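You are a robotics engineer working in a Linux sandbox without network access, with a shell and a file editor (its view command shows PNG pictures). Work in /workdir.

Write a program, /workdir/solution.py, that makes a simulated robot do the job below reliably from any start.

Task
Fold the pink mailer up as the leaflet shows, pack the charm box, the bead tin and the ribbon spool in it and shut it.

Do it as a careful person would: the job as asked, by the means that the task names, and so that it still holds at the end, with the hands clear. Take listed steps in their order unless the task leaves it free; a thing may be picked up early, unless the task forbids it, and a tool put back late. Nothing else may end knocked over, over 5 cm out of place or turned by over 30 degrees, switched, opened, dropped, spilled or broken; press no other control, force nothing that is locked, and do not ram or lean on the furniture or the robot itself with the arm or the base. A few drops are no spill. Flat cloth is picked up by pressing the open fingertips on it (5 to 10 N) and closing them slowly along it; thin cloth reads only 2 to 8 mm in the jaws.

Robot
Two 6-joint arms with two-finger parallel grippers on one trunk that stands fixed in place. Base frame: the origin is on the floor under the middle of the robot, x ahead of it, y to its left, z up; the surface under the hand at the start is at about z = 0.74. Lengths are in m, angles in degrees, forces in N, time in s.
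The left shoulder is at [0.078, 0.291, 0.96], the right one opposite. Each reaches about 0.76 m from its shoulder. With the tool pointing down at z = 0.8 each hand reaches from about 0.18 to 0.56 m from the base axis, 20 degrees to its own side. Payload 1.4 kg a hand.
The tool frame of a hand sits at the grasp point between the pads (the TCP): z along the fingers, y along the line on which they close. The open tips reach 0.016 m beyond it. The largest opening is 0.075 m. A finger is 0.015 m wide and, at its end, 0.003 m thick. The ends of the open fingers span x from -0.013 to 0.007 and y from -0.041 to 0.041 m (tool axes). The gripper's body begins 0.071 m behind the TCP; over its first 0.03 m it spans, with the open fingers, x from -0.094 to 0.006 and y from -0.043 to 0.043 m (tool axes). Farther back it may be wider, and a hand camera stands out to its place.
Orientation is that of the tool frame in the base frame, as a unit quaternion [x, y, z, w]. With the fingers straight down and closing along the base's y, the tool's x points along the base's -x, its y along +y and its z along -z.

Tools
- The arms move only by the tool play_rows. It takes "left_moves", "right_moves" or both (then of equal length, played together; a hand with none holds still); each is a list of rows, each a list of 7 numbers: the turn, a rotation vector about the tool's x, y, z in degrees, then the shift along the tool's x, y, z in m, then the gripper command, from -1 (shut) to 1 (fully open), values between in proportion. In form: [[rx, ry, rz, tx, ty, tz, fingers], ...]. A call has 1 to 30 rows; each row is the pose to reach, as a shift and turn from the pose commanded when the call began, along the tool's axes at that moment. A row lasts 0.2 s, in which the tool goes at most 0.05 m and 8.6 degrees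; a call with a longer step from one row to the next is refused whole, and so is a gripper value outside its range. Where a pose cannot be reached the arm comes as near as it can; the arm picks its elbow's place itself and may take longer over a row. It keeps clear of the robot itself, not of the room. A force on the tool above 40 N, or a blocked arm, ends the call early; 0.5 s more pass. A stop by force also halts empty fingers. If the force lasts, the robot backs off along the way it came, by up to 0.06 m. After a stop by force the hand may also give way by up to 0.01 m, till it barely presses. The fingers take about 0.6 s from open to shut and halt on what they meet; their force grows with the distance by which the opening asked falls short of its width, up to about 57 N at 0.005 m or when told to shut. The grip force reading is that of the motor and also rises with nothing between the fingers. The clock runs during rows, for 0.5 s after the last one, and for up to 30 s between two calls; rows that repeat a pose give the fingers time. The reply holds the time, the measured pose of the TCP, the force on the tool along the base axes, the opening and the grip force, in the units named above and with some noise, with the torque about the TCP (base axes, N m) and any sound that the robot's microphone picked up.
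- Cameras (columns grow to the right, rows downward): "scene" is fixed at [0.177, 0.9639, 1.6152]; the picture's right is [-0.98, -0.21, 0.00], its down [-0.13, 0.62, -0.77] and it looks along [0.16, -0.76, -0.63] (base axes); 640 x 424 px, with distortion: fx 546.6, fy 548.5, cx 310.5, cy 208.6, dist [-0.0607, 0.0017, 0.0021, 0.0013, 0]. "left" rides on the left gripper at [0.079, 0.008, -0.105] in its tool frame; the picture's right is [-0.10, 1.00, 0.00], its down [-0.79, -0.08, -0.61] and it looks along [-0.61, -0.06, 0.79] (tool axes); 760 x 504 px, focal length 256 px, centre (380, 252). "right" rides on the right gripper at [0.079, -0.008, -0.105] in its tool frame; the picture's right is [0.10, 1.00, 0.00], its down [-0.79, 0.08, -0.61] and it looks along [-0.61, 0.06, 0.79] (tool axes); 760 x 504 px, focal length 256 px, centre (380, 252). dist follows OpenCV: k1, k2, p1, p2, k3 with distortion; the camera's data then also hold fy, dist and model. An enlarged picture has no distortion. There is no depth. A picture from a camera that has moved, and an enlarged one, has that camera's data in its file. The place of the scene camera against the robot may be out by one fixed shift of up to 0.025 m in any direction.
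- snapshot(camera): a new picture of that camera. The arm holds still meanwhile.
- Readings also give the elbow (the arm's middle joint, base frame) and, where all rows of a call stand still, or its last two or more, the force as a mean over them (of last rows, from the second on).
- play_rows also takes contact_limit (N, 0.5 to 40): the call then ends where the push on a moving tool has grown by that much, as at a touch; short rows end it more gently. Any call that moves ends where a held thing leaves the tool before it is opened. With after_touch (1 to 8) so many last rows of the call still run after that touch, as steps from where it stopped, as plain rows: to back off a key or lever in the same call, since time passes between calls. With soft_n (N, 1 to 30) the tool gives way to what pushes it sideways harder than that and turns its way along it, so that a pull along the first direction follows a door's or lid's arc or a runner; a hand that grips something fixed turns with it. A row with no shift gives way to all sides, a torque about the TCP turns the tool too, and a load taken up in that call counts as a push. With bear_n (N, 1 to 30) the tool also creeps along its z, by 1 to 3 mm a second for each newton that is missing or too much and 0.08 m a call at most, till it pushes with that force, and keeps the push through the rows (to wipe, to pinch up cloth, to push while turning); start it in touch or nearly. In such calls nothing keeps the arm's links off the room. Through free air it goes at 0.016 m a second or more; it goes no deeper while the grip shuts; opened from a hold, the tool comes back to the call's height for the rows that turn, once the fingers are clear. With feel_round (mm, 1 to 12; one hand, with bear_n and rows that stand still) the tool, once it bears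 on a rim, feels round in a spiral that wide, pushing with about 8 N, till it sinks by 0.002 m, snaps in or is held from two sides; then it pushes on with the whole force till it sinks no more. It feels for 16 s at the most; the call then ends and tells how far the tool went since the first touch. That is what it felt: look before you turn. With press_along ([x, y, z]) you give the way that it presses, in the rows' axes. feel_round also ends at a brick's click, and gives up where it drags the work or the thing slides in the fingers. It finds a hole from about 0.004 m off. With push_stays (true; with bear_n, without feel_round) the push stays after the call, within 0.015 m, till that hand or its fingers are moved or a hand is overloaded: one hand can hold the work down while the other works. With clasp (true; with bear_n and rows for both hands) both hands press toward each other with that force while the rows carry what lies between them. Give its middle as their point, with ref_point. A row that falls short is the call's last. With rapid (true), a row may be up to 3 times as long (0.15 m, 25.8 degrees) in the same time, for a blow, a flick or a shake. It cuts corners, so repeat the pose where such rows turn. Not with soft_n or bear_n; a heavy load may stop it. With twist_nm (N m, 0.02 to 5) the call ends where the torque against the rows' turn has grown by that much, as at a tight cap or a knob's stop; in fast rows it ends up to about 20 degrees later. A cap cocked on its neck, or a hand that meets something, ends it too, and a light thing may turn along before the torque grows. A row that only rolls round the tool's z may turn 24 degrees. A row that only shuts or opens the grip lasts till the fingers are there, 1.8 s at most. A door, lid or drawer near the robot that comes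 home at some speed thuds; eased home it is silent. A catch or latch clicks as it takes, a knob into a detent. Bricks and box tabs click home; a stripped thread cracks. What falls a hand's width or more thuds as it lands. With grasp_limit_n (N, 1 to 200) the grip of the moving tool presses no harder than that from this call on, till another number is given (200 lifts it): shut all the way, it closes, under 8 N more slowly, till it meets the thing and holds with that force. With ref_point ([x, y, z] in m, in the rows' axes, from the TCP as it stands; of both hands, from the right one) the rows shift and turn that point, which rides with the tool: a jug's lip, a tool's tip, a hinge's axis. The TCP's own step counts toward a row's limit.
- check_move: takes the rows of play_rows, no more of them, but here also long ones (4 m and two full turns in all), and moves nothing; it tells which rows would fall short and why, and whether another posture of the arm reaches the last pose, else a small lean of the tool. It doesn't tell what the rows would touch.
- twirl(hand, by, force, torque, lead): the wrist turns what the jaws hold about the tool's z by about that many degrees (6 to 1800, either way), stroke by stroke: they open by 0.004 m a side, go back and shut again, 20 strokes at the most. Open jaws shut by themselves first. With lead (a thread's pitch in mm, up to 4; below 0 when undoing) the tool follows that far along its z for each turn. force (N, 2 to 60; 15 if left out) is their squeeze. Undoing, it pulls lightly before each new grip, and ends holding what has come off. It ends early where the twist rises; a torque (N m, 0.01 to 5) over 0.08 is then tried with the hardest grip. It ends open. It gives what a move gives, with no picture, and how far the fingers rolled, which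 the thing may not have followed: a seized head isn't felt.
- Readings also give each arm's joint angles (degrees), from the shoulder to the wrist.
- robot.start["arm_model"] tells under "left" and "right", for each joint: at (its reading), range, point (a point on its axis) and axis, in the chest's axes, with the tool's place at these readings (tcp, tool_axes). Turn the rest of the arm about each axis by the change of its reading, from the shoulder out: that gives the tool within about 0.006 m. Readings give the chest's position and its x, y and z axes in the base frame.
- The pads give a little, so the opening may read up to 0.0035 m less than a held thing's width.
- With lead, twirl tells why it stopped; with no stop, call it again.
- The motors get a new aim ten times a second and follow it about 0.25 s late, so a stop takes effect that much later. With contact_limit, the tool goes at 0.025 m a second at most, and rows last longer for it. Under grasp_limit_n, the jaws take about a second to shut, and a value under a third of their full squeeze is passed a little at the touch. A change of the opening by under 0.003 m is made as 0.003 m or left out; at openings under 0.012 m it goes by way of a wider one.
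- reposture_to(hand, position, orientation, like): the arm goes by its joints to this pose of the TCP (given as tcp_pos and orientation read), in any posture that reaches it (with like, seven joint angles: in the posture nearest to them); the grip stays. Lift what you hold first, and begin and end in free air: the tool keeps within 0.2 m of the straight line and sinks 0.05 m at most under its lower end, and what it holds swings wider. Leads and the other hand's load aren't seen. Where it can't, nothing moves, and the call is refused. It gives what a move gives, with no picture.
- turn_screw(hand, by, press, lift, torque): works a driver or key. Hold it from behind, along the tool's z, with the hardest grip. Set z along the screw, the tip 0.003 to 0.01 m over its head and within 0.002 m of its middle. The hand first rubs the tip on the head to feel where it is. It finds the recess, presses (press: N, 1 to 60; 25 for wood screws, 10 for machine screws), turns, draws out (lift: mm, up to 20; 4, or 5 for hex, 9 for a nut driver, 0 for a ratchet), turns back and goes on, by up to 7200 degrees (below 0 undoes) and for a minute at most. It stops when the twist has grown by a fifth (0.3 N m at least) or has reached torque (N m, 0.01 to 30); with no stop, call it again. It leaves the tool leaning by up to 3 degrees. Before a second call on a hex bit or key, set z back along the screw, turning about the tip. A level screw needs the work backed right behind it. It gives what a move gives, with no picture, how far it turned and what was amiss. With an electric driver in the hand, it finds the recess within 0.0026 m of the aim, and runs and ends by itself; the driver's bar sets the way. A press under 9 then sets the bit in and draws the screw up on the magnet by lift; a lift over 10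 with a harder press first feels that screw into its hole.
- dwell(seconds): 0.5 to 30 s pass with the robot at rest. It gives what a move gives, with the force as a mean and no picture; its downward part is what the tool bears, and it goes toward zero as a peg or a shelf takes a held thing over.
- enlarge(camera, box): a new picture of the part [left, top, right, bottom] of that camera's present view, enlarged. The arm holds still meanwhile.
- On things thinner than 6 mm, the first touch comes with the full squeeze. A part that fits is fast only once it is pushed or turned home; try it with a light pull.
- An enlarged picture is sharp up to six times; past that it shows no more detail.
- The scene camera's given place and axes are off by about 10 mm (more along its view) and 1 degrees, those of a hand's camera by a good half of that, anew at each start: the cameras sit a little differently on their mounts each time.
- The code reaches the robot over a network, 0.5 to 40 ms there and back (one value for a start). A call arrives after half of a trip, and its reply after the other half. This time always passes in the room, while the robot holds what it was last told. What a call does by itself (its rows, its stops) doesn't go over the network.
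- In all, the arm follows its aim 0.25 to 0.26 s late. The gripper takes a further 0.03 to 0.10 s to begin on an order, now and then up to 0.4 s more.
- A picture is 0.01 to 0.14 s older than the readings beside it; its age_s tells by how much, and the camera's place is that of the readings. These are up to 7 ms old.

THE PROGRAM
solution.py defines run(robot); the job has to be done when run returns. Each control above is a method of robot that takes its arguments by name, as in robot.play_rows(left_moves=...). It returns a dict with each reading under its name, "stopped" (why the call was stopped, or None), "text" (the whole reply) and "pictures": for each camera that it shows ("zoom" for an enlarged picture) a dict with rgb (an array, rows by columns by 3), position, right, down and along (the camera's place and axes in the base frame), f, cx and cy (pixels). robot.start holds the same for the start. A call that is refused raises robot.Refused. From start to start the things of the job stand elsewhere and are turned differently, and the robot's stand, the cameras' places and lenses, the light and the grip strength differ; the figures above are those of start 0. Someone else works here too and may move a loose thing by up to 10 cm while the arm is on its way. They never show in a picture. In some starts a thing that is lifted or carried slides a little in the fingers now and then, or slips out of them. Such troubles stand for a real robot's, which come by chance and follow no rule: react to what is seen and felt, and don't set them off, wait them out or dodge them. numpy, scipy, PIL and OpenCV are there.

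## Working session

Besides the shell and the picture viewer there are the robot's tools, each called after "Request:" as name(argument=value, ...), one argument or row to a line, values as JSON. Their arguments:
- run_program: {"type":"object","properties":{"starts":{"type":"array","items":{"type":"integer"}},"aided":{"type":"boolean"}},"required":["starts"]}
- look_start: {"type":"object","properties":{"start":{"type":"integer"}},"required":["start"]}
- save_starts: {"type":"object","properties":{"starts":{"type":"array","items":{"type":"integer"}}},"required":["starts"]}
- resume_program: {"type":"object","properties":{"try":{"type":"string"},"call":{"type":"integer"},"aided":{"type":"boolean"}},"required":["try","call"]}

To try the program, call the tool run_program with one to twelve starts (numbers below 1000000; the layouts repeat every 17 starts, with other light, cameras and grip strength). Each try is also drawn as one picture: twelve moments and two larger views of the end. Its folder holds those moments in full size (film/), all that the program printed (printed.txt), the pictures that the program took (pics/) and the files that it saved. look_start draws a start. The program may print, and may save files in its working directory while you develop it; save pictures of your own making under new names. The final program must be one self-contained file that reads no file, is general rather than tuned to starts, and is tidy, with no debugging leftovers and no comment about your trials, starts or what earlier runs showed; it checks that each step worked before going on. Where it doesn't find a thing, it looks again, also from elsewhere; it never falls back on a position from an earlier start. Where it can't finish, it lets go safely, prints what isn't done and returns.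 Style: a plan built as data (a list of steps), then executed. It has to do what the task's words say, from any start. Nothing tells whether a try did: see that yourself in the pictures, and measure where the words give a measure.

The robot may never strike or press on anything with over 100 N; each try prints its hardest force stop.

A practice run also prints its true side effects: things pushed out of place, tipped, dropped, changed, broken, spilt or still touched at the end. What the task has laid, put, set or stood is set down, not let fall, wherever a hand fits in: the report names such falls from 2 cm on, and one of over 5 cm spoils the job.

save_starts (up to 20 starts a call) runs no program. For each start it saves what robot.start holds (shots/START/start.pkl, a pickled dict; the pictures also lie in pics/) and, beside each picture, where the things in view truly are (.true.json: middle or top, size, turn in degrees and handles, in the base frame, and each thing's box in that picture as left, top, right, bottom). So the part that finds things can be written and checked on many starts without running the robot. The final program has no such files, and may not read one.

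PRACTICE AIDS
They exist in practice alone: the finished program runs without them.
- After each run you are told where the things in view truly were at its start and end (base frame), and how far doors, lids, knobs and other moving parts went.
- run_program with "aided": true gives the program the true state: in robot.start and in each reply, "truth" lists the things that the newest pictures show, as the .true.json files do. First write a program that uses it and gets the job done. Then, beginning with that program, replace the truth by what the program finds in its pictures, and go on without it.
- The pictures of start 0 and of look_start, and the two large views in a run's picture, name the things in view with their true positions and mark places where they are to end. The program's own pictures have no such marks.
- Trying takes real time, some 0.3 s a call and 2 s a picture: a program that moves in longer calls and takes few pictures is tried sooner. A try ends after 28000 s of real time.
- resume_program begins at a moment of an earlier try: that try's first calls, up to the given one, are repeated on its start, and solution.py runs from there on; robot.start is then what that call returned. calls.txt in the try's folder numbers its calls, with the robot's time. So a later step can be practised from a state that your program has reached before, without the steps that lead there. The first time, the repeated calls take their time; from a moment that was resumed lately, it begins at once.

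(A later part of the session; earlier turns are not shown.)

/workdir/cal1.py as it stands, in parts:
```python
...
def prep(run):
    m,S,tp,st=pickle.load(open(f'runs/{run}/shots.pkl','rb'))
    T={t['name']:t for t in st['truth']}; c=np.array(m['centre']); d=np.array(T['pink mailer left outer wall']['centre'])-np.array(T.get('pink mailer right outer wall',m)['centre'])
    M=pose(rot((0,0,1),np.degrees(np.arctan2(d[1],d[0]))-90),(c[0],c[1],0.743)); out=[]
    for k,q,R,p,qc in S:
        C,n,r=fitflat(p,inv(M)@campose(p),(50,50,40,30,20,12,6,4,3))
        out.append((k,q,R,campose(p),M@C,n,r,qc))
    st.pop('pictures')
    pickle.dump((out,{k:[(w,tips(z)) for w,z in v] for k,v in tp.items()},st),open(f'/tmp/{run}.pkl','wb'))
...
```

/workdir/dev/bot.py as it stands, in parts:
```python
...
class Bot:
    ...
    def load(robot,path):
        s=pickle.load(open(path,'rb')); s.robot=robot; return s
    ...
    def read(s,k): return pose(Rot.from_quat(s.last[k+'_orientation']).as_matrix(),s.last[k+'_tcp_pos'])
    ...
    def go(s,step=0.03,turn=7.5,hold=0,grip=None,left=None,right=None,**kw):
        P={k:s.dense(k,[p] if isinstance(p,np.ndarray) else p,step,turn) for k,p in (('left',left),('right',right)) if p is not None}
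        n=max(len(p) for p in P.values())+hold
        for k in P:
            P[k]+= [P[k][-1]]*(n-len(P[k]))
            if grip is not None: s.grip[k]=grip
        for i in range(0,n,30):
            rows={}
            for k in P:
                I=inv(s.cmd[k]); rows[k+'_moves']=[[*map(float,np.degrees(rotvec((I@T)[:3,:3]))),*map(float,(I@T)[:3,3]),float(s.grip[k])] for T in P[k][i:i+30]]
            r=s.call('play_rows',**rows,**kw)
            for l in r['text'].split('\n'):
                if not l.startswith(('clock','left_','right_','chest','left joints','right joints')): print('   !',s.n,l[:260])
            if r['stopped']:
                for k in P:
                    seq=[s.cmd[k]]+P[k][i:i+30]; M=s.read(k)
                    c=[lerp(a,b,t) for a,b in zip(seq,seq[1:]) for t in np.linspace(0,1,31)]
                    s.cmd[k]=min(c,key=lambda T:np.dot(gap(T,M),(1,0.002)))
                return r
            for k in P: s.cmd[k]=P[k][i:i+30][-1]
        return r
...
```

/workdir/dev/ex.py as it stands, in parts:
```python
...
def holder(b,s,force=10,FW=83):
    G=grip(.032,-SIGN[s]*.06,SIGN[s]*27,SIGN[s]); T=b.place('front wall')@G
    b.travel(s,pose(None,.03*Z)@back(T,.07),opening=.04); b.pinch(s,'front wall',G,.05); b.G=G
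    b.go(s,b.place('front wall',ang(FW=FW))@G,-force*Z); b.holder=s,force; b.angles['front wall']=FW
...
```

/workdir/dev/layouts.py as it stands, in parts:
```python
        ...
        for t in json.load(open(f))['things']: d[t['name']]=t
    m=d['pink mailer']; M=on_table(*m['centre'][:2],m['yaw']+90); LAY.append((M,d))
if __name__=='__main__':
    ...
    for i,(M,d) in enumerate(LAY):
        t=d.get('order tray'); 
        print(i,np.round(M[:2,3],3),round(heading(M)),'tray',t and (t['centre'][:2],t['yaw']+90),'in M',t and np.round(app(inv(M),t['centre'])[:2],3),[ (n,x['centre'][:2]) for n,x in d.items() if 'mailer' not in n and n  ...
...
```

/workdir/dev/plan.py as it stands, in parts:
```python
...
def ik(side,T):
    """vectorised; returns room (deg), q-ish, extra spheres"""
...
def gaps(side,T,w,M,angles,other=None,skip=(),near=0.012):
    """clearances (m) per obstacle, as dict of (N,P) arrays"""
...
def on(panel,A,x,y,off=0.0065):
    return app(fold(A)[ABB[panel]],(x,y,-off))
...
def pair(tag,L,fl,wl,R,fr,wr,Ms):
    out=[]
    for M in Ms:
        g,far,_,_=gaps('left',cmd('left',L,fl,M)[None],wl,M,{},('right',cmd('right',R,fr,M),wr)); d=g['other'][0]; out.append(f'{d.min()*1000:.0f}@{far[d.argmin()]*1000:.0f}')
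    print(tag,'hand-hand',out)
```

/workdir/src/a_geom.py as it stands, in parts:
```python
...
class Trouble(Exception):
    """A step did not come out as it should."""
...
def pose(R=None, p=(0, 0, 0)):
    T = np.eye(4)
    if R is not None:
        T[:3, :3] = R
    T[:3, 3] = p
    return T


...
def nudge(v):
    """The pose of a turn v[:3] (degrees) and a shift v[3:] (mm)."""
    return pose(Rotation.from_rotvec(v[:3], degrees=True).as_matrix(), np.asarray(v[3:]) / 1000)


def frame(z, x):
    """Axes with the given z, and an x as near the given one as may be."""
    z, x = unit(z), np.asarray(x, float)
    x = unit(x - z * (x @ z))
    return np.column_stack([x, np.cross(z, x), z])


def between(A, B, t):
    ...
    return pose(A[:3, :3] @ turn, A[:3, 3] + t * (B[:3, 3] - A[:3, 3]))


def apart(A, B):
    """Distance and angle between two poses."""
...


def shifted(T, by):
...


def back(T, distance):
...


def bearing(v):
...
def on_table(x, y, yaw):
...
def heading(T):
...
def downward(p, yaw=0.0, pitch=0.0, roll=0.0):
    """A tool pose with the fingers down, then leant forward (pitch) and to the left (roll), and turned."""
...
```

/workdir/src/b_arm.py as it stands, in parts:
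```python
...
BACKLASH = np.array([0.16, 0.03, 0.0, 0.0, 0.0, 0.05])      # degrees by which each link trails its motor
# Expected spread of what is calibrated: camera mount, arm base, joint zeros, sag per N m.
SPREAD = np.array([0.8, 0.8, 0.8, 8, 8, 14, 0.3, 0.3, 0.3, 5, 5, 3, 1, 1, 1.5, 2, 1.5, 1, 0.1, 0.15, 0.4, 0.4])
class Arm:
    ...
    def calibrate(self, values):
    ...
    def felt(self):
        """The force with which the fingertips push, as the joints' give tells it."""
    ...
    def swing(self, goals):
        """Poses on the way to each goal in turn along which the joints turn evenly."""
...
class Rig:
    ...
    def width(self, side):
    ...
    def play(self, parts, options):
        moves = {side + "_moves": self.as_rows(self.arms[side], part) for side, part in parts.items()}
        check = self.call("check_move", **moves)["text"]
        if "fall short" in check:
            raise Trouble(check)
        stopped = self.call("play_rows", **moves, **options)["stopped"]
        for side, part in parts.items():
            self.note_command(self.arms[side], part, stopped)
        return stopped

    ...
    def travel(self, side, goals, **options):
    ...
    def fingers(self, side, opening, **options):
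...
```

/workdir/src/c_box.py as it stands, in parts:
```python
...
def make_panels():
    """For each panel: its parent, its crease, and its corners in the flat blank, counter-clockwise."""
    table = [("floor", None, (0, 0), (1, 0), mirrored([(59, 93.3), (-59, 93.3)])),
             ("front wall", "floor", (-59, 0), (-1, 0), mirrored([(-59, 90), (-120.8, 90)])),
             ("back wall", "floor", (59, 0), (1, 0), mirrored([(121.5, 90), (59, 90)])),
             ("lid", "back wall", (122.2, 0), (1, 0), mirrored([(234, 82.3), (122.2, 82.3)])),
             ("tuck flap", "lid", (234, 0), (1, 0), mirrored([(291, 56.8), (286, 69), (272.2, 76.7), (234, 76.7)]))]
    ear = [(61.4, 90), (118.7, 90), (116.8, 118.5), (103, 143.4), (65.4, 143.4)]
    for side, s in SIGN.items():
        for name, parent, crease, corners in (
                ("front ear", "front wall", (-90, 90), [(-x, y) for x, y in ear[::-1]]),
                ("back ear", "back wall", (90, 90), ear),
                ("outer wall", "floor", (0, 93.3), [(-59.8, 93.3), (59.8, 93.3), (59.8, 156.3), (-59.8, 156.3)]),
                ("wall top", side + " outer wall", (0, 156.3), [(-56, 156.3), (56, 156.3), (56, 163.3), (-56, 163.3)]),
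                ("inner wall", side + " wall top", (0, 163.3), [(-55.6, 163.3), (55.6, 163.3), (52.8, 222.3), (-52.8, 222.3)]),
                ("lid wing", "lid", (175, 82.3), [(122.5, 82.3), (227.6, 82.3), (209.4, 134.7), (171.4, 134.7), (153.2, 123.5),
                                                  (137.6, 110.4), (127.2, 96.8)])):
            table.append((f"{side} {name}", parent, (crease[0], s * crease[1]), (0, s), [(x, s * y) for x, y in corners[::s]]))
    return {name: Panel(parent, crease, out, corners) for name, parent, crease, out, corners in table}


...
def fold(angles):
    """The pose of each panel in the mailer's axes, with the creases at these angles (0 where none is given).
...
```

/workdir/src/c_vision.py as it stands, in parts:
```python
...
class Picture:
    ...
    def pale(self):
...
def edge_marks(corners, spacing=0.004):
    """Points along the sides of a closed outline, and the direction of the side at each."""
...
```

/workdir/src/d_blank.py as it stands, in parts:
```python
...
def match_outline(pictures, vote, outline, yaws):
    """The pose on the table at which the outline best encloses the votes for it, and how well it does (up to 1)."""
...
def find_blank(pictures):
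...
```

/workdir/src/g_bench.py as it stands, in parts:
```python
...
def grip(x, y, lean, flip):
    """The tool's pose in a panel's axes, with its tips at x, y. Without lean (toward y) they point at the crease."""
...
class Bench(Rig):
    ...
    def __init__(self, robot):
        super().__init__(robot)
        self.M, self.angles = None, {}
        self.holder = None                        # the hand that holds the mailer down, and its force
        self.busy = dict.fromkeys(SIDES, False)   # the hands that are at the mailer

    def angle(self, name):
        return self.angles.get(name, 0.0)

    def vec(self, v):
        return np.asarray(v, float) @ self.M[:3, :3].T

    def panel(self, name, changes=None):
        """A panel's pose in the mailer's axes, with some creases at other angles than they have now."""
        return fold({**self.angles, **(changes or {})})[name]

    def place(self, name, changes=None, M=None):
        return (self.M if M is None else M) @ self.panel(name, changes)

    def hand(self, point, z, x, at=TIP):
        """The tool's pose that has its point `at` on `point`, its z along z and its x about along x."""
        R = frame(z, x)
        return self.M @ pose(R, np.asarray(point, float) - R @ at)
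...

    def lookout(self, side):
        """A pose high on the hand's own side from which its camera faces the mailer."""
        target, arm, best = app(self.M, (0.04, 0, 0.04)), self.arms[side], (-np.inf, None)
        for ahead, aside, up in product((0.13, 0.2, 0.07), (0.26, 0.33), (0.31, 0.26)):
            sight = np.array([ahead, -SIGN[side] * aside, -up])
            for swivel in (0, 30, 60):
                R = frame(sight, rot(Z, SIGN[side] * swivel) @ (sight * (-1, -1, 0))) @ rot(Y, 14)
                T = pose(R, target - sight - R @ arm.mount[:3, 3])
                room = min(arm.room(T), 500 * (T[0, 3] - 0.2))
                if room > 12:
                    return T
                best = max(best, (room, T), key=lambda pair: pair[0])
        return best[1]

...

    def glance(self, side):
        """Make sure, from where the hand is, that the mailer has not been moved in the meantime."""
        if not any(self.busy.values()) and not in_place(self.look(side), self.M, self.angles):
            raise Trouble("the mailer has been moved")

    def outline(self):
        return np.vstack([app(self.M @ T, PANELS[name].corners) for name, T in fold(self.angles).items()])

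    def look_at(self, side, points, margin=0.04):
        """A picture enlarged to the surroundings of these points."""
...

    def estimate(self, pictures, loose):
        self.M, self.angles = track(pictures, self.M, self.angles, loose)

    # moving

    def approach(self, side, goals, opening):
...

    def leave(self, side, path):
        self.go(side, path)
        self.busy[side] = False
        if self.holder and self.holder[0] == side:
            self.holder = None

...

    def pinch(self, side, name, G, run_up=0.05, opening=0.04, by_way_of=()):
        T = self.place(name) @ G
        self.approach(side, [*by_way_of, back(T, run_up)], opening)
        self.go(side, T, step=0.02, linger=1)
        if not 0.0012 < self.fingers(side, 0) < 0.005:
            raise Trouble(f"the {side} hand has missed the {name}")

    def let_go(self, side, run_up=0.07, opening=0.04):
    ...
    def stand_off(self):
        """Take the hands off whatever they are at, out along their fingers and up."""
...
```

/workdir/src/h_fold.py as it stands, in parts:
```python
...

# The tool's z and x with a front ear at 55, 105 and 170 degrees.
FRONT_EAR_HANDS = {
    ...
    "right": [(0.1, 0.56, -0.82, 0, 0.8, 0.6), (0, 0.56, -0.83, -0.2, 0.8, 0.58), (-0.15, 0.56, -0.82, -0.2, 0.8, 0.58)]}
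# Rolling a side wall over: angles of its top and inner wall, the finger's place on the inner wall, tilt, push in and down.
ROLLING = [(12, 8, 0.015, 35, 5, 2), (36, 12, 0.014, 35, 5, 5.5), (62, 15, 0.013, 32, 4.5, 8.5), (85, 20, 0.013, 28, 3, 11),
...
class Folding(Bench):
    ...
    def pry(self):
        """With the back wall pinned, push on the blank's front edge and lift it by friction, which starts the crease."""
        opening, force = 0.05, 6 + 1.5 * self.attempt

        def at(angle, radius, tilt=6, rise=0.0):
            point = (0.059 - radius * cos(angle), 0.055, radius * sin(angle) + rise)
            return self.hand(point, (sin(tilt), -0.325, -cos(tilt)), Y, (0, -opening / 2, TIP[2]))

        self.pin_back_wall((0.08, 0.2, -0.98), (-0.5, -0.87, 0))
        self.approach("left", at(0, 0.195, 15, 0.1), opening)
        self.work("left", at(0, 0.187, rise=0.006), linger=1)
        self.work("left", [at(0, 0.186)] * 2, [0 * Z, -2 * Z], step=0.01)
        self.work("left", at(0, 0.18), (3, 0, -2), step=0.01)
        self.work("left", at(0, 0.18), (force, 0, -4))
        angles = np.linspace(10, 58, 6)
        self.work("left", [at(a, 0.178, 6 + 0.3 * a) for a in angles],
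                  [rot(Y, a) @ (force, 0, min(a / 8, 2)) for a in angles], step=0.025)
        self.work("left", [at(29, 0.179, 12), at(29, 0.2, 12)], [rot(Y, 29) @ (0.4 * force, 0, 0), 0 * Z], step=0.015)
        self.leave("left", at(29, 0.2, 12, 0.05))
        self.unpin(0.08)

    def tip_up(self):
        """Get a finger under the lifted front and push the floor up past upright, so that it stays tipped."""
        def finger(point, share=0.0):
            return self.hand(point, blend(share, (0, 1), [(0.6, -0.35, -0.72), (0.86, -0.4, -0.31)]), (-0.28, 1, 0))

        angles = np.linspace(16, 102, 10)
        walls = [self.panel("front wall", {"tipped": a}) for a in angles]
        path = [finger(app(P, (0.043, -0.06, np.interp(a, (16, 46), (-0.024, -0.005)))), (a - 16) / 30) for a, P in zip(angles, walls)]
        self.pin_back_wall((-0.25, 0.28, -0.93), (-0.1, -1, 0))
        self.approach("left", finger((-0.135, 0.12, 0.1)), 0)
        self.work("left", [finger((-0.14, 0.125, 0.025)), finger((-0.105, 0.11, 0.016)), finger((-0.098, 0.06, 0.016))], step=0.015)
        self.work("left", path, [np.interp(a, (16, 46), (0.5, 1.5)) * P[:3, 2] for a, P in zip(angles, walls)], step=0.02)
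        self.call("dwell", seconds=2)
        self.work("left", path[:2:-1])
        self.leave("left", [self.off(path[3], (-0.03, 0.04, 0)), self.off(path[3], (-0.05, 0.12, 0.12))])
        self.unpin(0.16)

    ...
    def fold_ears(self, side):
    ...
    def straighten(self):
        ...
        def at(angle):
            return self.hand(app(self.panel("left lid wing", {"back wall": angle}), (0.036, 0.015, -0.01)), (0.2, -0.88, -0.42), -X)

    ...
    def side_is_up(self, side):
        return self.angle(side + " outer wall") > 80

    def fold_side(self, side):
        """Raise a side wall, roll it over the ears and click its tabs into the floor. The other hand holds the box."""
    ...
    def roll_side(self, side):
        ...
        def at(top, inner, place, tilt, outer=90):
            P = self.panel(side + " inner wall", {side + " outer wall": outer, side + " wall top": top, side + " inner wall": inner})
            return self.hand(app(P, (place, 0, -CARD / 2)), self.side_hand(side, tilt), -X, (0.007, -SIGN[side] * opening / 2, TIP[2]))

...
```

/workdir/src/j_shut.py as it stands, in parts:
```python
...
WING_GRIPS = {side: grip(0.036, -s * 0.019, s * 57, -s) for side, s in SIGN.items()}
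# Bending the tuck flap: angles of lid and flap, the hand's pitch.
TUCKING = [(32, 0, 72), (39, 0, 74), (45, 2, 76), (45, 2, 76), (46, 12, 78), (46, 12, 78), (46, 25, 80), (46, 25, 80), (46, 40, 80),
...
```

View /tmp/a.png

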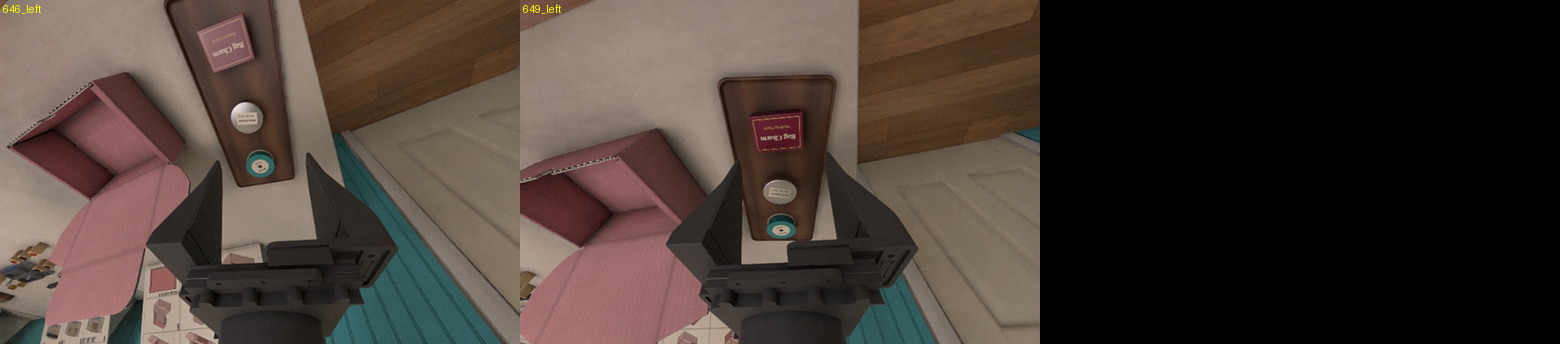

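```bash
cd /workdir && cat > src/i_pack.py <<'EOF'
# ---------------------------------------------------------------- packing

class Packing(Bench):

    def over_tray(self):
        """A pose of the left hand from which its camera sees the tray and the table between it and the box."""
        middle = (2 * self.tray[:3, 3] + self.M[:3, 3]) / 3
        return self.viewpoint("left", middle, product((0.12, 0.2, 0.05), (0.08, 0.16), (0.36, 0.3)))

    def look_for(self, name):
        """The item's pose, from above the tray or else from other sides."""
        for side, T in (("left", self.over_tray()), ("left", self.lookout("left")), ("right", self.lookout("right"))):
            self.travel(side, T, opening=0.075, linger=1)
            place = self.spot(side, name)
            if place is not None:
                return place
        raise Trouble(f"the {name} is not to be seen")

    def spot(self, side, name, near=None):
        return find_item(self.look(side), name, near)

    def take(self, name, place, lean):
        """Grip the item where it lies, its x along the hand's lean. Returns the tool's pose in the item's axes."""
        G = item_grip(lean)
        for _ in range(3):
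            self.travel("left", shifted(place @ G, 0.05 * Z), opening=0.075, linger=1)
            seen = self.spot("left", name, place)
            self.demand(seen is not None, f"the {name} is no longer there")
            moved, place = apart(place, seen)[0], seen
            if moved < 0.015:
                break
        self.busy["left"] = True
        self.go("left", [shifted(place @ G, 0.025 * Z), place @ G], step=0.02, linger=1)
        self.fingers("left", 0, grasp_limit_n=15)
        self.call("dwell", seconds=0.7)
        self.demand(abs(self.width("left") - ITEMS[name].width + 0.001) < 0.005, f"the hand has missed the {name}")
        self.go("left", shifted(place @ G, 0.03 * Z), carrying=True)
        return G

    def set_down(self, name, T):
        self.go("left", shifted(T, -0.001 * Z), -1.5 * Z, step=0.01, linger=1, carrying=True)
        self.demand(self.width("left") > ITEMS[name].width - 0.008, f"the {name} has slipped out")
        self.go("left", self.arms["left"].pose, carrying=True)
        self.fingers("left", ITEMS[name].width + 0.006, grasp_limit_n=200)
        self.leave("left", shifted(T, 0.08 * Z), step=0.025)

    def facing(self, name, place):
        """The item's pose with its x away from the left shoulder, as far as its shape allows."""
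        away = bearing(place[:3, 3] - self.arms["left"].points[0])
        turn = (away - heading(place) + 180) % 360 - 180
        return place @ pose(rot(Z, turn if ITEMS[name].round else 180 * round(turn / 180)))

    def in_box(self, aside, height=0.0):
        return self.M @ pose(rot(Z, -90), (0.002, aside, CARD + height))

    def pack(self, name):
        """Carry the item over the wall, land it beside those in the box and slide it up to them."""
        item, arm = ITEMS[name], self.arms["left"]
        place = self.facing(name, self.look_for(name))
        leans = [lean for lean in range(18, 48, 3) if arm.room(shifted(place, 0.05 * Z) @ item_grip(lean)) > 4]
        self.demand(leans, f"the {name} is out of reach")
        if leans[0] > item.most_lean:
            G = self.take(name, place, leans[0])
            nearer = self.facing(name, shifted(self.tray, TRAY_FLOOR * Z)) @ G
            self.go("left", [shifted(nearer, 0.03 * Z), shifted(nearer, 0.005 * Z)], carrying=True)
            self.set_down(name, nearer)
            return
        lean = next((lean for lean in leans if arm.room(self.in_box(item.slot, 0.08) @ item_grip(lean)) > 4), item.most_lean)
        G = self.take(name, place, min(lean, item.most_lean))
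        self.travel("left", [shifted(arm.aim, 0.055 * Z), self.in_box(item.landing, 0.08) @ G], carrying=True, linger=1)
        self.go("left", self.in_box(item.landing, 0.025) @ G, step=0.02, carrying=True)
        self.go("left", [self.in_box(item.landing, 0.004) @ G, self.in_box(item.slot, 0.004) @ G], step=0.01, carrying=True)
        self.set_down(name, self.in_box(item.slot) @ G)
        seen = self.spot("left", name, self.in_box(item.slot))
        if seen is not None:
            self.packed[name] = app(inv(self.M), seen[:3, 3])


def item_grip(lean):
    R = downward((0, 0, 0), 0, lean)[:3, :3]
    return pose(R, 0.007 * Z - R @ TIP)


EOF
cat > src/f_items.py <<'EOF'
# ---------------------------------------------------------------- the tray and what is to be packed

TRAY_HALF, TRAY_FLOOR, ITEM_HEIGHT = np.array([0.145, 0.06]), 0.004, 0.017
# Length, width (across which it is gripped), where it lands and ends across the box, the hand's greatest lean there.
Item = namedtuple("Item", "length width round landing slot most_lean")
ITEMS = {"charm box": Item(0.044, 0.056, False, -0.047, -0.05, 45),
         "bead tin": Item(0.048, 0.048, True, 0.012, -0.003, 42),
         "ribbon spool": Item(0.05, 0.05, True, 0.054, 0.048, 22)}


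def rectangle(half_x, half_y):
    return np.array([(-half_x, -half_y), (half_x, -half_y), (half_x, half_y), (-half_x, half_y)])


def find_tray(pictures):
    def vote(picture):
        return (picture.colour[..., 1] < 0.45) * 1.0 - picture.pale()

    return match_outline(pictures, vote, rectangle(*TRAY_HALF), range(-90, 90, 3))


EOF
cat > src/z_plan.py <<'EOF'
# ---------------------------------------------------------------- the job

PARKED = {"left": downward((0.28, 0.33, 0.97)), "right": downward((0.28, -0.4, 0.97))}
BOX_OUTLINE = rectangle(0.065, 0.095)
WIDE_OUTLINE = rectangle(0.075, 0.25)   # with the side walls flat and room for a hand at their ends


class Job(Folding, Packing, Shutting):

    def __init__(self, robot):
        super().__init__(robot)
        self.tray, self.edge, self.stations, self.packed = None, None, {}, {}

    def survey(self):
        """Find the blank and the tray, calibrate both arms on the blank, and choose the places to work at."""
        self.move({side: self.arms[side].swing([PARKED[side]]) for side in SIDES}, linger=1)
        pictures = [Picture(p) for p in self.robot.start["pictures"].values()]
        mailer, score = find_blank(pictures)
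        print("blank", score)
        for side in ("right", "left"):
            mailer = calibrate(self, side, mailer)
            self.travel(side, PARKED[side])
        self.M = mailer
        self.tray, score = find_tray(pictures)
        print("tray", score)
        self.choose_stations()

    def choose_stations(self):
        self.edge = app(self.M, np.c_[OUTLINE, 0 * OUTLINE[:, 0]])[:, 0].min()   # the table comes at least this near
        pack = self.clear(on_table(0.345, -0.065, 2), BOX_OUTLINE)
        self.stations = {"pry": self.clear(on_table(np.clip(self.edge + 0.11, 0.375, 0.4), -0.195, -26), OUTLINE),
                         "fold": self.clear(on_table(0.39, -0.12, -65), OUTLINE),
                         "work": self.clear(on_table(max(0.358, self.edge + 0.075), -0.195, 0), WIDE_OUTLINE),
                         "pack": pack,
                         "shut": self.clear(on_table(0.452 - 0.35 * pack[1, 3], pack[1, 3], -12), BOX_OUTLINE)}

    def is_at(self, station, distance=0.015, angle=5):
        return max(np.divide(apart(self.M, self.stations[station]), (distance, angle))) < 1


def ears(side, angle):
    return {f"{side} {end} ear": angle for end in ("front", "back")}


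def side_wall(side):
    return {**ears(side, 90), side + " outer wall": 90, side + " wall top": 81, side + " inner wall": 99}


# What a step is, how it is done, the creases' angles that it should leave, and whether it is done (or no longer needed).
Step = namedtuple("Step", "what action outcome done tries", defaults=(4,))

PLAN = [
    Step("find the mailer", Job.survey, {}, lambda job: job.stations),
    Step("slide the blank between the hands", Job.slide, {},
         lambda job: job.angle("back wall") > 8 or job.is_at("pry", 0.018, 6), 8),
    Step("pry the front of the blank up", Job.pry, {"back wall": 16, "tipped": 16},
         lambda job: job.angle("back wall") > 8, 5),
    Step("start the back crease", Job.tip_up, {"back wall": 48, "tipped": 48},
         lambda job: job.angle("back wall") > 32),
    Step("fold the front wall up", Job.fold_front, {"tipped": 0, "back wall": 44, "front wall": 85},
         lambda job: job.angle("front wall") > 70),
    Step("fold the back wall up", Job.fold_back, {"back wall": 80, "lid": -21},
         lambda job: job.angle("back wall") > 56),
    Step("turn the mailer square to the robot", Job.turn_round, {},
         lambda job: job.side_is_up("left") or job.is_at("work", 0.02, 7)),
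    *(Step(f"fold the {side} ears in", lambda job, side=side: job.fold_ears(side), ears(side, 98),
           lambda job, side=side: all(map(job.ear_is_in, ears(side, 0)))) for side in ("right", "left")),
    Step("stand both walls upright", Job.straighten, {"front wall": 88, "back wall": 81},
         lambda job: job.side_is_up("right") or (job.angle("back wall") > 74 and job.angle("front wall") > 85)),
    *(Step(f"roll the {side} side wall over and lock it", lambda job, side=side: job.fold_side(side),
           {**side_wall(side), "front wall": 89, "back wall": 90},
           lambda job, side=side: job.side_is_up(side)) for side in ("right", "left")),
    Step("bring the box to the tray", Job.fetch_box, {}, lambda job: job.packed or job.is_at("pack", 0.02, 7)),
    *(Step(f"pack the {name}", lambda job, name=name: job.pack(name), {}, lambda job, name=name: name in job.packed, 6)
      for name in ITEMS),
    Step("fold the lid's wings in", Job.fold_wings, {"lid": 32, **dict.fromkeys(WINGS, 86)}, Job.wings_are_in),
    Step("tuck the flap in", Job.tuck, {"lid": 65, "tuck flap": 104}, Job.flap_is_in),
    Step("press the lid home", Job.press_lid, {"lid": 91, "tuck flap": 89}, lambda job: job.angle("lid") > 86),
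]


def work_through(job):
    """Do the first step that is not done yet, look at what has come of it, and so on."""
    while True:
        step = next((step for step in PLAN if not step.done(job)), None)
        if step is None:
            print("The mailer is folded, packed and shut.")
            return
        if job.tries[step.what] == step.tries:
            print(f"Not done: {step.what}, and the steps after it.")
            return
        job.tries[step.what] += 1
        job.perform(step)


def run(robot):
    work_through(Job(robot))
EOF
python3 - <<'EOF'
p='/workdir/src/g_bench.py'; s=open(p).read()
s=s.replace('''        self.busy = dict.fromkeys(SIDES, False)   # the hands that are at the mailer

''','''        self.busy = dict.fromkeys(SIDES, False)   # the hands that are at the mailer
        self.tries, self.attempt = Counter(), 0

    def demand(self, condition, otherwise):
        if not condition:
            raise Trouble(otherwise)

    def perform(self, step):
        self.attempt = self.tries[step.what]
        try:
            step.action(self)
        except (Trouble, self.robot.Refused) as trouble:
            print(f"Trouble in the step '{step.what}': {trouble}")
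            self.stand_off()
        if self.M is not None:
            self.see(step.outcome)

''')
a=s.index("    def lookout(self, side):"); b=s.index("    def glance(self, side):")
s=s[:a]+'''    def viewpoint(self, side, target, offsets):
        """A pose from which the camera faces the target: from the first offset (back, outward, up) that is in easy reach."""
        arm, best = self.arms[side], (-np.inf, None)
        for ahead, aside, up in offsets:
            sight = np.array([ahead, -SIGN[side] * aside, -up])
            for swivel in (0, 30, 60):
                R = frame(sight, rot(Z, SIGN[side] * swivel) @ (sight * (-1, -1, 0))) @ rot(Y, 14)
                T = pose(R, target - sight - R @ arm.mount[:3, 3])
                room = min(arm.room(T), 500 * (T[0, 3] - 0.2))
                if room > 12:
                    return T
                best = max(best, (room, T), key=lambda pair: pair[0])
        return best[1]

    def lookout(self, side):
        return self.viewpoint(side, app(self.M, (0.04, 0, 0.04)), product((0.13, 0.2, 0.07), (0.26, 0.33), (0.31, 0.26)))

    def see(self, outcome=None):
        """Bring the free hands to their lookouts and find the mailer's pose and its creases' angles anew.
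        The outcome holds the angles that creases have been meant to take since the last look."""
        free = [side for side in SIDES if not self.busy[side]]
        self.move({side: self.arms[side].swing([self.lookout(side)]) for side in free}, step=0.04, linger=1)
        around = np.vstack([self.outline(), self.outline(outcome)])
        self.estimate([self.look_at(side, around) for side in free], outcome or {})

'''+s[b:]
s=s.replace('''    def outline(self):
        return np.vstack([app(self.M @ T, PANELS[name].corners) for name, T in fold(self.angles).items()])
''','''    def outline(self, changes=None):
        return np.vstack([app(self.M @ T, PANELS[name].corners) for name, T in fold({**self.angles, **(changes or {})}).items()])
''')
s=s.replace('''    def estimate(self, pictures, loose):
        self.M, self.angles = track(pictures, self.M, self.angles, loose)

    # moving
''','''    def estimate(self, pictures, outcome):
        self.M, self.angles = track(pictures, self.M, self.angles, outcome)

    # moving

    def clear(self, M, outline):
        """The pose M, as much farther to the right as it takes for the outline to stay clear of the tray."""
        points = edge_marks(np.c_[outline, 0 * outline[:, 0]])[0]
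        while np.linalg.norm(np.maximum(np.abs(app(inv(self.tray) @ M, points)[:, :2]) - TRAY_HALF, 0), axis=1).min() < 0.012:
            M = shifted(M, -0.005 * Y)
        return M

    def route(self, goal, outline):
        count = int(max(np.divide(apart(self.M, goal), (0.04, 12)))) + 1
        return [self.clear(between(self.M, goal, (k + 1) / count), outline) for k in range(count)]

    def carry(self, side, way):
        """Slide the mailer along with the hand that has hold of it."""
        G, force = inv(self.M) @ self.arms[side].aim, self.holder[1] if self.holder else 0
        self.go(side, [M @ G for M in [self.M, *way]], -1 * Z, step=0.025, linger=1)
        self.M = way[-1]
        self.go(side, self.M @ G, -force * Z)
''')
s=s.replace('''    def leave(self, side, path):
        self.go(side, path)
''','''    def leave(self, side, path, **options):
        self.go(side, path, **options)
''')
s=s.replace('''        if not 0.0012 < self.fingers(side, 0) < 0.005:
            raise Trouble(f"the {side} hand has missed the {name}")
''','''        self.demand(0.0012 < self.fingers(side, 0) < 0.005, f"the {side} hand has missed the {name}")
''')
s=s.replace('''    def pinch(self, side, name, G, run_up=0.05, opening=0.04, by_way_of=()):
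        T = self.place(name) @ G
        self.approach(side, [*by_way_of, back(T, run_up)], opening)
''','''    def pinch(self, side, name, G, run_up=0.05, opening=0.04):
        T = self.place(name) @ G
        self.approach(side, back(T, run_up), opening)
''')
open(p,'w').write(s+"\n\n")
EOF
cp dev/dv.py old/dv_077.py
cat > dev/dv.py <<'EOF'
import sys,glob,pickle,os,traceback,time,gzip
for _f in sorted(glob.glob('/workdir/src/*.py')): exec(compile(open(_f).read(),_f,'exec'),globals())
np.set_printoptions(suppress=True,linewidth=200,formatter={'float':lambda x:f'{x:g}','int':str})
ABB={'FW':'front wall','BW':'back wall','LID':'lid','TF':'tuck flap','TIP':'tipped'}
for _s in SIDES:
    for _n in ('front ear','back ear','outer wall','wall top','inner wall','lid wing'): ABB[(_s[0]+''.join(w[0] for w in _n.split())).upper()]=_s+' '+_n
SH={v:k for k,v in ABB.items()}
def ang(**k): return {ABB[a]:v for a,v in k.items()}
def fa(A,ref=None,tol=1.5): return ' '.join(f'{SH[n]}={v:.0f}' for n,v in A.items() if abs(v-(ref or {}).get(n,0))>tol)
def fm(M): return f'({M[0,3]:.3f},{M[1,3]:.3f},{heading(M):.1f})'
def caller():
    st=[t for t in traceback.extract_stack() if '/src/' in t.filename and os.path.basename(t.filename)[0] in 'hijz']
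    return f'{st[-1].name}:{st[-1].lineno}' if st else 'see'
def pack_pic(p): return dict(jpg=cv2.imencode('.png',p.rgb)[1],pose=p.pose,focal=p.focal,centre=p.centre,dist=p.distortion)
def unpack_pic(d):
    T=d['pose']; p=Picture(dict(rgb=cv2.imdecode(d['jpg'],1),along=T[:3,2],right=T[:3,0],position=T[:3,3],f=d['focal'][0],fy=d['focal'][1],cx=d['centre'][0],cy=d['centre'][1],dist=d['dist'])); return p
class Dev(Job):
    """logs; with truthful, uses the truth in place of the vision"""
    n=0; truthful=('box','item'); off_=None; tM=None; nd=0; stop_at=None
    def __init__(s,robot):
        s.tA={}; s.shown={}; s.T={}; Job.__init__(s,robot)
    def __getstate__(s):
        d=dict(s.__dict__); d.pop('robot'); d['reply']={k:v for k,v in d['reply'].items() if k!='pictures'}; return d
    def call(s,name,**kw):
        r=Job.call(s,name,**kw); s.n+=1
        if 'truth' in r: s.take_truth(r['truth'])
        if name=='play_rows':
            for l in r['text'].split('\n'):
                if not l.startswith(('clock','left_','right_','chest','stops so','left joints','right joints')): print('    !',s.n,l[:160])
        return r
    def take_truth(s,truth):
        T={t['name']:t for t in truth}; s.T.update(T); s.fresh=T
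        s.tA.update({n[12:]:t['now'] for n,t in T.items() if 'now' in t and n.startswith('pink mailer ')})
        if 'pink mailer' in T:
            m=T['pink mailer']; s.tilt=m['tilt']; s.tA['tipped']=m['tilt'] if m['tilt']>2 and s.tA.get('front wall',0)<50 else 0
        P=fold(s.tA); N=[n for n in('front wall','back wall','left outer wall','right outer wall','left front ear','right front ear','left back ear','right back ear') if 'pink mailer '+n in T]
        k=[n for n in N if 'wall' in n]
        if len(k)>1: N=k
        if len(N)<2: return
        A=np.array([P[n][:2,3] for n in N]); B=np.array([T['pink mailer '+n]['pivot'][:2] for n in N]); a=A-A.mean(0); c=B-B.mean(0)
        yaw=np.degrees(np.arctan2((a[:,0]*c[:,1]-a[:,1]*c[:,0]).sum(),(a*c).sum()))
        s.tM=on_table(*(B.mean(0)-rot(Z,yaw)[:2,:2]@A.mean(0)),yaw)
    def move(s,paths,*a,**k):
        try: Job.move(s,paths,*a,**k)
        finally:
            if s.M is not None and caller()!='see':
                I=inv(s.M); o=f'{s.n:3d} {caller():16s}'
                for side in paths:
                    if len(paths)>1 and s.holder and s.holder[0]==side: continue
                    arm=s.arms[side]; p=app(I@arm.pose,TIP)*1000; e=app(I@arm.aim,TIP)*1000-p
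                    o+=f' {side[0]}{np.round(p).astype(int)} e{np.round(e).astype(int)} f{np.round(I[:3,:3]@arm.felt(),1)} w{s.width(side)*1000:.1f}'
                if s.off_ is not None:
                    D=I@s.off_@s.tM; o+=f' |{D[0,3]*1000:.0f},{D[1,3]*1000:.0f},{heading(D):.0f} t{s.tilt} '+fa(s.tA,s.shown)
                    s.shown.update({n:v for n,v in s.tA.items() if abs(v-s.shown.get(n,0))>1.5})
                print(o)
    def choose_stations(s):
        if s.tM is not None:
            s.off_=s.M@inv(s.tM); print('calibrated',fm(s.M),'true',fm(s.tM))
        t=s.T.get('order tray')
        print('tray',fm(s.tray),t and (t['centre'],t['yaw']))
        if t and 'item' in s.truthful: s.tray=s.off_@on_table(*t['centre'][:2],t['yaw']+90)
        Job.choose_stations(s); print({k:fm(v) for k,v in s.stations.items()})
    def dump(s,kind,**d):
        s.nd+=1; pickle.dump(dict(d,kind=kind,at=caller(),step=s.step,M=s.M,angles=dict(s.angles),tM=None if s.tM is None else s.off_@s.tM,tA=dict(s.tA),T=dict(s.T),off=s.off_,tilt=getattr(s,'tilt',0),
                                 hands={k:(a.pose,s.width(k),s.busy[k]) for k,a in s.arms.items()}),open(f'data_{s.n:04d}_{kind}.pkl','wb'))
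    def estimate(s,pictures,outcome):
        s.dump('box',pictures=[pack_pic(p) for p in pictures],outcome=outcome)
        if 'box' in s.truthful: s.M=s.off_@s.tM; s.angles=dict(s.tA); print('  seen',fm(s.M),fa(s.angles)); return
        t=time.time(); Job.estimate(s,pictures,outcome); o=f'  seen {fm(s.M)} {fa(s.angles)} ({time.time()-t:.0f}s)'
        if s.tM is not None:
            D=inv(s.off_@s.tM)@s.M; o+=f' ERR {D[0,3]*1000:.1f},{D[1,3]*1000:.1f},{heading(D):.1f} '+fa({n:s.angle(n)-v for n,v in s.tA.items()},tol=4)
        print(o)
    def glance(s,side):
        if 'box' not in s.truthful: return Job.glance(s,side)
        if not any(s.busy.values()):
            s.dump('glance',pictures=[pack_pic(s.look(side))])
            s.demand(apart(s.M,s.off_@s.tM)[0]<.01,'the mailer has been moved')
    def spot(s,side,name,near=None):
        p=s.look(side); s.dump('item',pictures=[pack_pic(p)],name=name,near=near); t=s.T.get(name); I=None
        if t:
            I=s.off_@pose(rot(Z,t['yaw']+90),np.array(t['centre'])-.0085*Z); print('  ',name,t['centre'],t['yaw'],t['tilt'],'in box',np.round(app(inv(s.M),I[:3,3])*1000))
        if 'item' not in s.truthful:
            J=s.find(p,name,near); print('   found',name,J is not None and fm(J),J is not None and I is not None and np.round((J-I)[:3,3]*1000,1)); I=J
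        if I is not None and near is not None: I=s.facing(name,I) if not ITEMS[name].round else pose(near[:3,:3],I[:3,3])
        return I
    def perform(s,step):
        s.step=step.what
        if s.stop_at and s.stop_at in step.what: raise SystemExit
        s.tries[step.what]-=1; pickle.dump(s,open(f'state_{s.n:04d}.pkl','wb')); s.tries[step.what]+=1
        print(f"== {step.what} #{s.tries[step.what]} call {s.n} t={s.reply.get('clock',0):.0f}"); Job.perform(s,step)
def dev(resume=None,truthful=('box','item'),stop_at=None,first=None,max_tries=None):
    def run(robot):
        out=sys.stdout; sys.stdout=open('log.txt','w',buffering=1)
        try:
            if resume:
                s=pickle.load(open(glob.glob(f'/workdir/runs/{resume[0]}*/state_{resume[1]:04d}.pkl')[0],'rb')); s.robot=robot
            else: s=Dev(robot)
            s.truthful=truthful; s.stop_at=stop_at
            if max_tries: PLAN[:]=[p._replace(tries=min(p.tries,max_tries+3*('slide' in p.what))) for p in PLAN]
            if first: first(s)
            work_through(s)
        except SystemExit: pass
        except Exception as e:
            print('CRASH',repr(e)[:300],[(os.path.basename(t.filename),t.lineno) for t in traceback.extract_tb(e.__traceback__)][1:])
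        sys.stdout=out; print(open('log.txt').read().split('\n')[-2][:200])
    return run
EOF
cat > dev/dry.py <<'EOF'
import sys; sys.path.insert(0,'/workdir/dev')
from dv import *
import plan,json
class Fake:
    class Refused(Exception): pass
class Dry(Job):
    n=0; rows=0
    def __init__(s,k):
        r=Fake(); r.start=pickle.load(open(f'/workdir/shots/{k}/start.pkl','rb')); Job.__init__(s,r); s.k=k; s.T={}
        for f in glob.glob(f'/workdir/shots/{k}/pics/*.true.json'):
            d=json.load(open(f)); s.T.update({t['name']:t for t in (d if isinstance(d,list) else d['things'])})
        s.items={n:pose(rot(Z,s.T[n]['yaw']+90),np.array(s.T[n]['centre'])-.0085*Z) for n in ITEMS}; s.msgs=[]; s.outcome={}
    def survey(s):
        m=s.T['pink mailer']; t=s.T['order tray']; s.move({side: s.arms[side].swing([PARKED[side]]) for side in SIDES})
        s.M=on_table(*m['centre'][:2],m['yaw']+90); s.tray=on_table(*t['centre'][:2],t['yaw']+90); s.choose_stations()
        if VERB: print({k:fm(v) for k,v in s.stations.items()},fm(s.tray))
    def demand(s,c,o):
        if 'reach' in o: Job.demand(s,c,o)
    def look(s,*a): pass
    def glance(s,*a): pass
    def estimate(s,p,o): s.angles.update(o)
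    def spot(s,side,name,near=None): return near if near is not None else s.items[name]
    def set_down(s,name,T): Job.set_down(s,name,T); s.items[name]=pose(None,app(T,TIP)-.007*Z)
    def note_command(s,arm,part,stopped): Job.note_command(s,arm,part,stopped); arm.q=arm.wanted
    def perform(s,step):
        s.attempt=s.tries[step.what]
        try: step.action(s); s.see(step.outcome)
        except Trouble as t: s.msgs.append(f'TROUBLE {step.what} {t} {[x.lineno for x in traceback.extract_tb(t.__traceback__)][1:3]}'); raise
    def see(s,outcome=None):
        s.angles.update(outcome or {}); Job.see(s,outcome)
    def call(s,name,**kw):
        s.n+=1
        if name=='play_rows':
            L={k:np.array([a.command@nudge(np.r_[r[:3],np.array(r[3:6])*1000]) for r in kw[k+'_moves']]) for k,a in s.arms.items()}; s.rows+=len(L['left']); worst={}
            def note(n,d,f,lim,i):
                if d.min()<worst.get(n,(lim,))[0]: worst[n]=(d.min(),f[d.argmin()],i)
            for k in SIDES:
                if np.abs(L[k]-s.arms[k].command).max()<1e-6: continue
                M=s.M if s.M is not None else on_table(5,5,0)
                g,far,room,q=plan.gaps(k,inv(M)@L[k],s.arms[k].opening,M,s.angles)
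                for i in range(len(room)):
                    note('plate'+k[0],g['plate'][i],far,.008,i); note('room'+k[0],room[i:i+1]/1000,[0],.002,i)
                    if not s.busy[k]:
                        for n in PANELS: note(k[0]+'-'+SH.get(n,n),g[n][i],far,.008,i)
            for i in range(len(L['left'])):
                if np.linalg.norm(L['left'][i,:3,3]-L['right'][i,:3,3])<.38:
                    g,far,_,_=plan.gaps('left',L['left'][i:i+1],s.arms['left'].opening,np.eye(4),{},('right',L['right'][i],s.arms['right'].opening),skip=PANELS); note('hands',g['other'][0],far,-.002,i)
            if worst: s.msgs.append(f'{caller()}{"" if caller()!="see" else "("+str(list(s.tries)[-1][:18])+")"} '+' '.join(f'{n}:{d*1000:.0f}@{f*1000:.0f}r{i}/{len(L["left"])}' for n,(d,f,i) in worst.items()))
        return {'text':'','stopped':None}
PLAN[0]=PLAN[0]._replace(action=Dry.survey)
def one(k):
    import io,contextlib
    s=Dry(k)
    try:
        with contextlib.redirect_stdout(sys.stdout if VERB else io.StringIO()): work_through(s)
    except Trouble: pass
    return k,s.msgs,s.n,s.rows,{a[:12]:b for a,b in s.tries.items() if b>1}
VERB=len(sys.argv)==2
if __name__=='__main__':
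    from multiprocessing import Pool
    ks=[int(a) for a in sys.argv[1:]] or range(17)
    if VERB:
        k,m,n,r,t=one(ks[0]); print('\n'.join(m)); print(n,r,t)
    else:
        import re,collections; agg=collections.OrderedDict()
        for k,m,n,r,t in Pool(2).map(one,ks):
            for l in m:
                if l.startswith('TROUBLE'): print(k,l); continue
                w=l.split(') ') if l.startswith('see(') else l.split(' ',1)
                for it in w[1].split(): a,b=it.split(':'); agg.setdefault((w[0],a),{}); d=agg[w[0],a]; d[k]=min(d.get(k,99),int(b.split('@')[0]))
        for (a,b),d in agg.items(): print(a,b,(f'all {min(d.values())}..{max(d.values())}' if len(d)>9 else ' '.join(f'{k}:{v}' for k,v in d.items())))
EOF
export OMP_NUM_THREADS=1; time python3 dev/dry.py 3 2>&1 | tail -60
```

```text
{'pry': '(0.375,-0.195,-26.0)', 'fold': '(0.390,-0.120,-65.0)', 'work': '(0.358,-0.195,0.0)', 'pack': '(0.345,-0.065,2.0)', 'shut': '(0.475,-0.065,-12.0)'} (0.422,0.152,-13.0)
slide:45 plater:-2@158r12/19
slide:47 plater:-2@158r0/4
tip_up:92 platel:5@132r5/13
fold_front:102 r-FW:0@9r11/15
fold_front:105 hands:-31@37r11/12
fold_front:112 hands:-55@8r2/17
fold_front:114 hands:-50@8r13/14
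fold_front:115 hands:-53@8r0/1
fold_front:115 hands:-53@8r0/3
fold_front:115 hands:-56@32r0/3
work_through:93 hands:-27@88r0/13
turn_round:143 hands:-41@73r15/17
turn_round:143 hands:-31@50r0/4
turn_round:143 hands:-19@23r0/3
turn_round:144 hands:-19@23r0/14
work_through:93 l-LLW:3@8r2/18
fold_side:222 l-LLW:-1@3r9/13
latch_side:272 plater:1@158r1/4
take:26 l-LLW:7@108r9/11
TROUBLE fold the lid's wings in the right hand cannot reach [0.423 -0.138 0.822] [36, 22]
539 1711 {}
real	0m9.901s
user	0m9.719s
sys	0m0.072s
```

```bash
cd /workdir && cat > /tmp/t.py <<'EOF'
import sys; sys.path.insert(0,'/workdir/dev')
from dv import *
import plan
A=ang(FW=89,BW=90)
def room(side,M,lid,w,G): return plan.ik(side,(M@fold({**A,**ang(LID=lid,LLW=w,RLW=w)})[side+' lid wing']@G)[None])
for lean,a in((57,.072),(50,.072),(45,.072)):
  G={s:grip(.036,-SIGN[s]*(a-.0528),SIGN[s]*lean,-SIGN[s]) for s in SIDES}
  print('lean',lean)
  for y in(-.065,-.125):
    print(' pinch',y,[(x,yaw,int(room('left',on_table(x,y,yaw),-20,0,G['left'])[0][0]),int(room('right',on_table(x,y,yaw),0,0,G['right'])[0][0])) for x in(.33,.345,.36) for yaw in(2,8)])
    for x in(.46,.48,.5,.52):
        print('  ',y,x,'  '.join(f'{yaw}:'+' '.join('/'.join(str(int(room(s,on_table(x,y,yaw),lid,91,G[s])[0][0])) for s in SIDES) for lid in(5,44,52)) for yaw in(4,-4,-12)))
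print(room('right',on_table(.475,-.065,-12),52,91,G['right'])[1],room('left',on_table(.475,-.065,-12),52,91,G['left'])[1])
EOF
python3 /tmp/t.py
```

```text
lean 57
 pinch -0.065 [(0.33, 2, 19, 36), (0.33, 8, 28, 30), (0.345, 2, 16, 34), (0.345, 8, 25, 29), (0.36, 2, 12, 33), (0.36, 8, 22, 27)]
   -0.065 0.46 4:48/62 17/6 10/-18  -4:52/56 26/11 3/-14  -12:52/51 21/20 0/-7
   -0.065 0.48 4:47/63 20/9 11/-14  -4:47/57 27/13 5/-11  -12:46/52 23/21 2/-5
   -0.065 0.5 4:41/63 22/11 13/-10  -4:41/58 29/15 7/-8  -12:40/52 24/22 5/-3
   -0.065 0.52 4:34/58 24/14 14/-6  -4:34/58 30/17 10/-4  -12:33/53 27/23 7/0
 pinch -0.125 [(0.33, 2, 20, 24), (0.33, 8, 30, 19), (0.345, 2, 16, 24), (0.345, 8, 27, 19), (0.36, 2, 7, 24), (0.36, 8, 24, 19)]
   -0.125 0.46 4:34/59 13/0 9/-27  -4:36/57 23/1 14/-25  -12:36/56 30/8 9/-20
   -0.125 0.48 4:28/64 15/2 12/-21  -4:30/62 26/4 15/-20  -12:29/56 31/10 11/-16
   -0.125 0.5 4:21/68 17/6 14/-16  -4:22/63 28/7 17/-16  -12:22/57 33/12 13/-12
   -0.125 0.52 4:12/64 19/9 16/-12  -4:13/63 30/10 19/-11  -12:12/57 34/14 16/-9
lean 50
 pinch -0.065 [(0.33, 2, 26, 33), (0.33, 8, 31, 26), (0.345, 2, 23, 32), (0.345, 8, 31, 26), (0.36, 2, 19, 32), (0.36, 8, 30, 25)]
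   -0.065 0.46 4:43/56 14/-12 -11/-35  -4:49/52 8/-8 -13/-33  -12:55/46 4/-1 -15/-30
   -0.065 0.48 4:44/60 16/-8 -8/-30  -4:50/53 10/-5 -10/-28  -12:56/47 7/0 -12/-26
   -0.065 0.5 4:45/61 17/-5 -5/-25  -4:51/54 12/-2 -7/-24  -12:51/48 9/2 -9/-22
   -0.065 0.52 4:45/62 19/-1 -2/-21  -4:46/55 14/0 -4/-20  -12:46/48 12/4 -5/-18
 pinch -0.125 [(0.33, 2, 30, 19), (0.33, 8, 32, 14), (0.345, 2, 26, 20), (0.345, 8, 32, 14), (0.36, 2, 21, 20), (0.36, 8, 32, 14)]
   -0.125 0.46 4:40/50 10/-20 -1/-43  -4:46/49 18/-19 -3/-43  -12:48/49 14/-14 -5/-40
   -0.125 0.48 4:39/55 12/-15 1/-37  -4:41/53 20/-14 -1/-37  -12:42/52 16/-10 -2/-35
   -0.125 0.5 4:33/60 14/-11 3/-32  -4:36/58 21/-10 1/-32  -12:36/53 18/-7 0/-30
   -0.125 0.52 4:27/65 16/-6 6/-27  -4:29/61 23/-6 3/-27  -12:29/54 20/-3 2/-26
lean 45
 pinch -0.065 [(0.33, 2, 26, 30), (0.33, 8, 27, 23), (0.345, 2, 26, 29), (0.345, 8, 27, 22), (0.36, 2, 25, 29), (0.36, 8, 27, 22)]
   -0.065 0.46 4:39/50 0/-25 -25/-44  -4:46/50 -3/-22 -24/-44  -12:53/42 -6/-18 -24/-44
   -0.065 0.48 4:40/54 1/-20 -21/-39  -4:47/51 -1/-18 -21/-39  -12:54/43 -3/-15 -21/-39
   -0.065 0.5 4:41/59 4/-16 -17/-35  -4:48/52 0/-15 -18/-35  -12:55/44 0/-11 -18/-34
   -0.065 0.52 4:42/60 6/-12 -14/-30  -4:49/53 3/-11 -14/-30  -12:53/45 1/-8 -14/-30
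 pinch -0.125 [(0.33, 2, 27, 15), (0.33, 8, 29, 9), (0.345, 2, 27, 16), (0.345, 8, 28, 10), (0.36, 2, 27, 16), (0.36, 8, 28, 10)]
   -0.125 0.46 4:36/44 8/-33 -16/-53  -4:42/43 5/-32 -15/-53  -12:49/43 2/-29 -15/-52
   -0.125 0.48 4:37/49 11/-28 -13/-46  -4:43/48 7/-27 -12/-47  -12:50/48 5/-24 -12/-46
   -0.125 0.5 4:38/54 13/-22 -9/-41  -4:43/52 9/-22 -9/-42  -12:44/50 7/-20 -9/-41
   -0.125 0.52 4:35/59 15/-18 -6/-36  -4:38/57 12/-18 -6/-37  -12:39/51 10/-16 -6/-36
[[64.8161 140.5 -128.446 -57.5786 -10.3446]] [[62.1988 129.629 -110.395 35.167 4.1654]]
```

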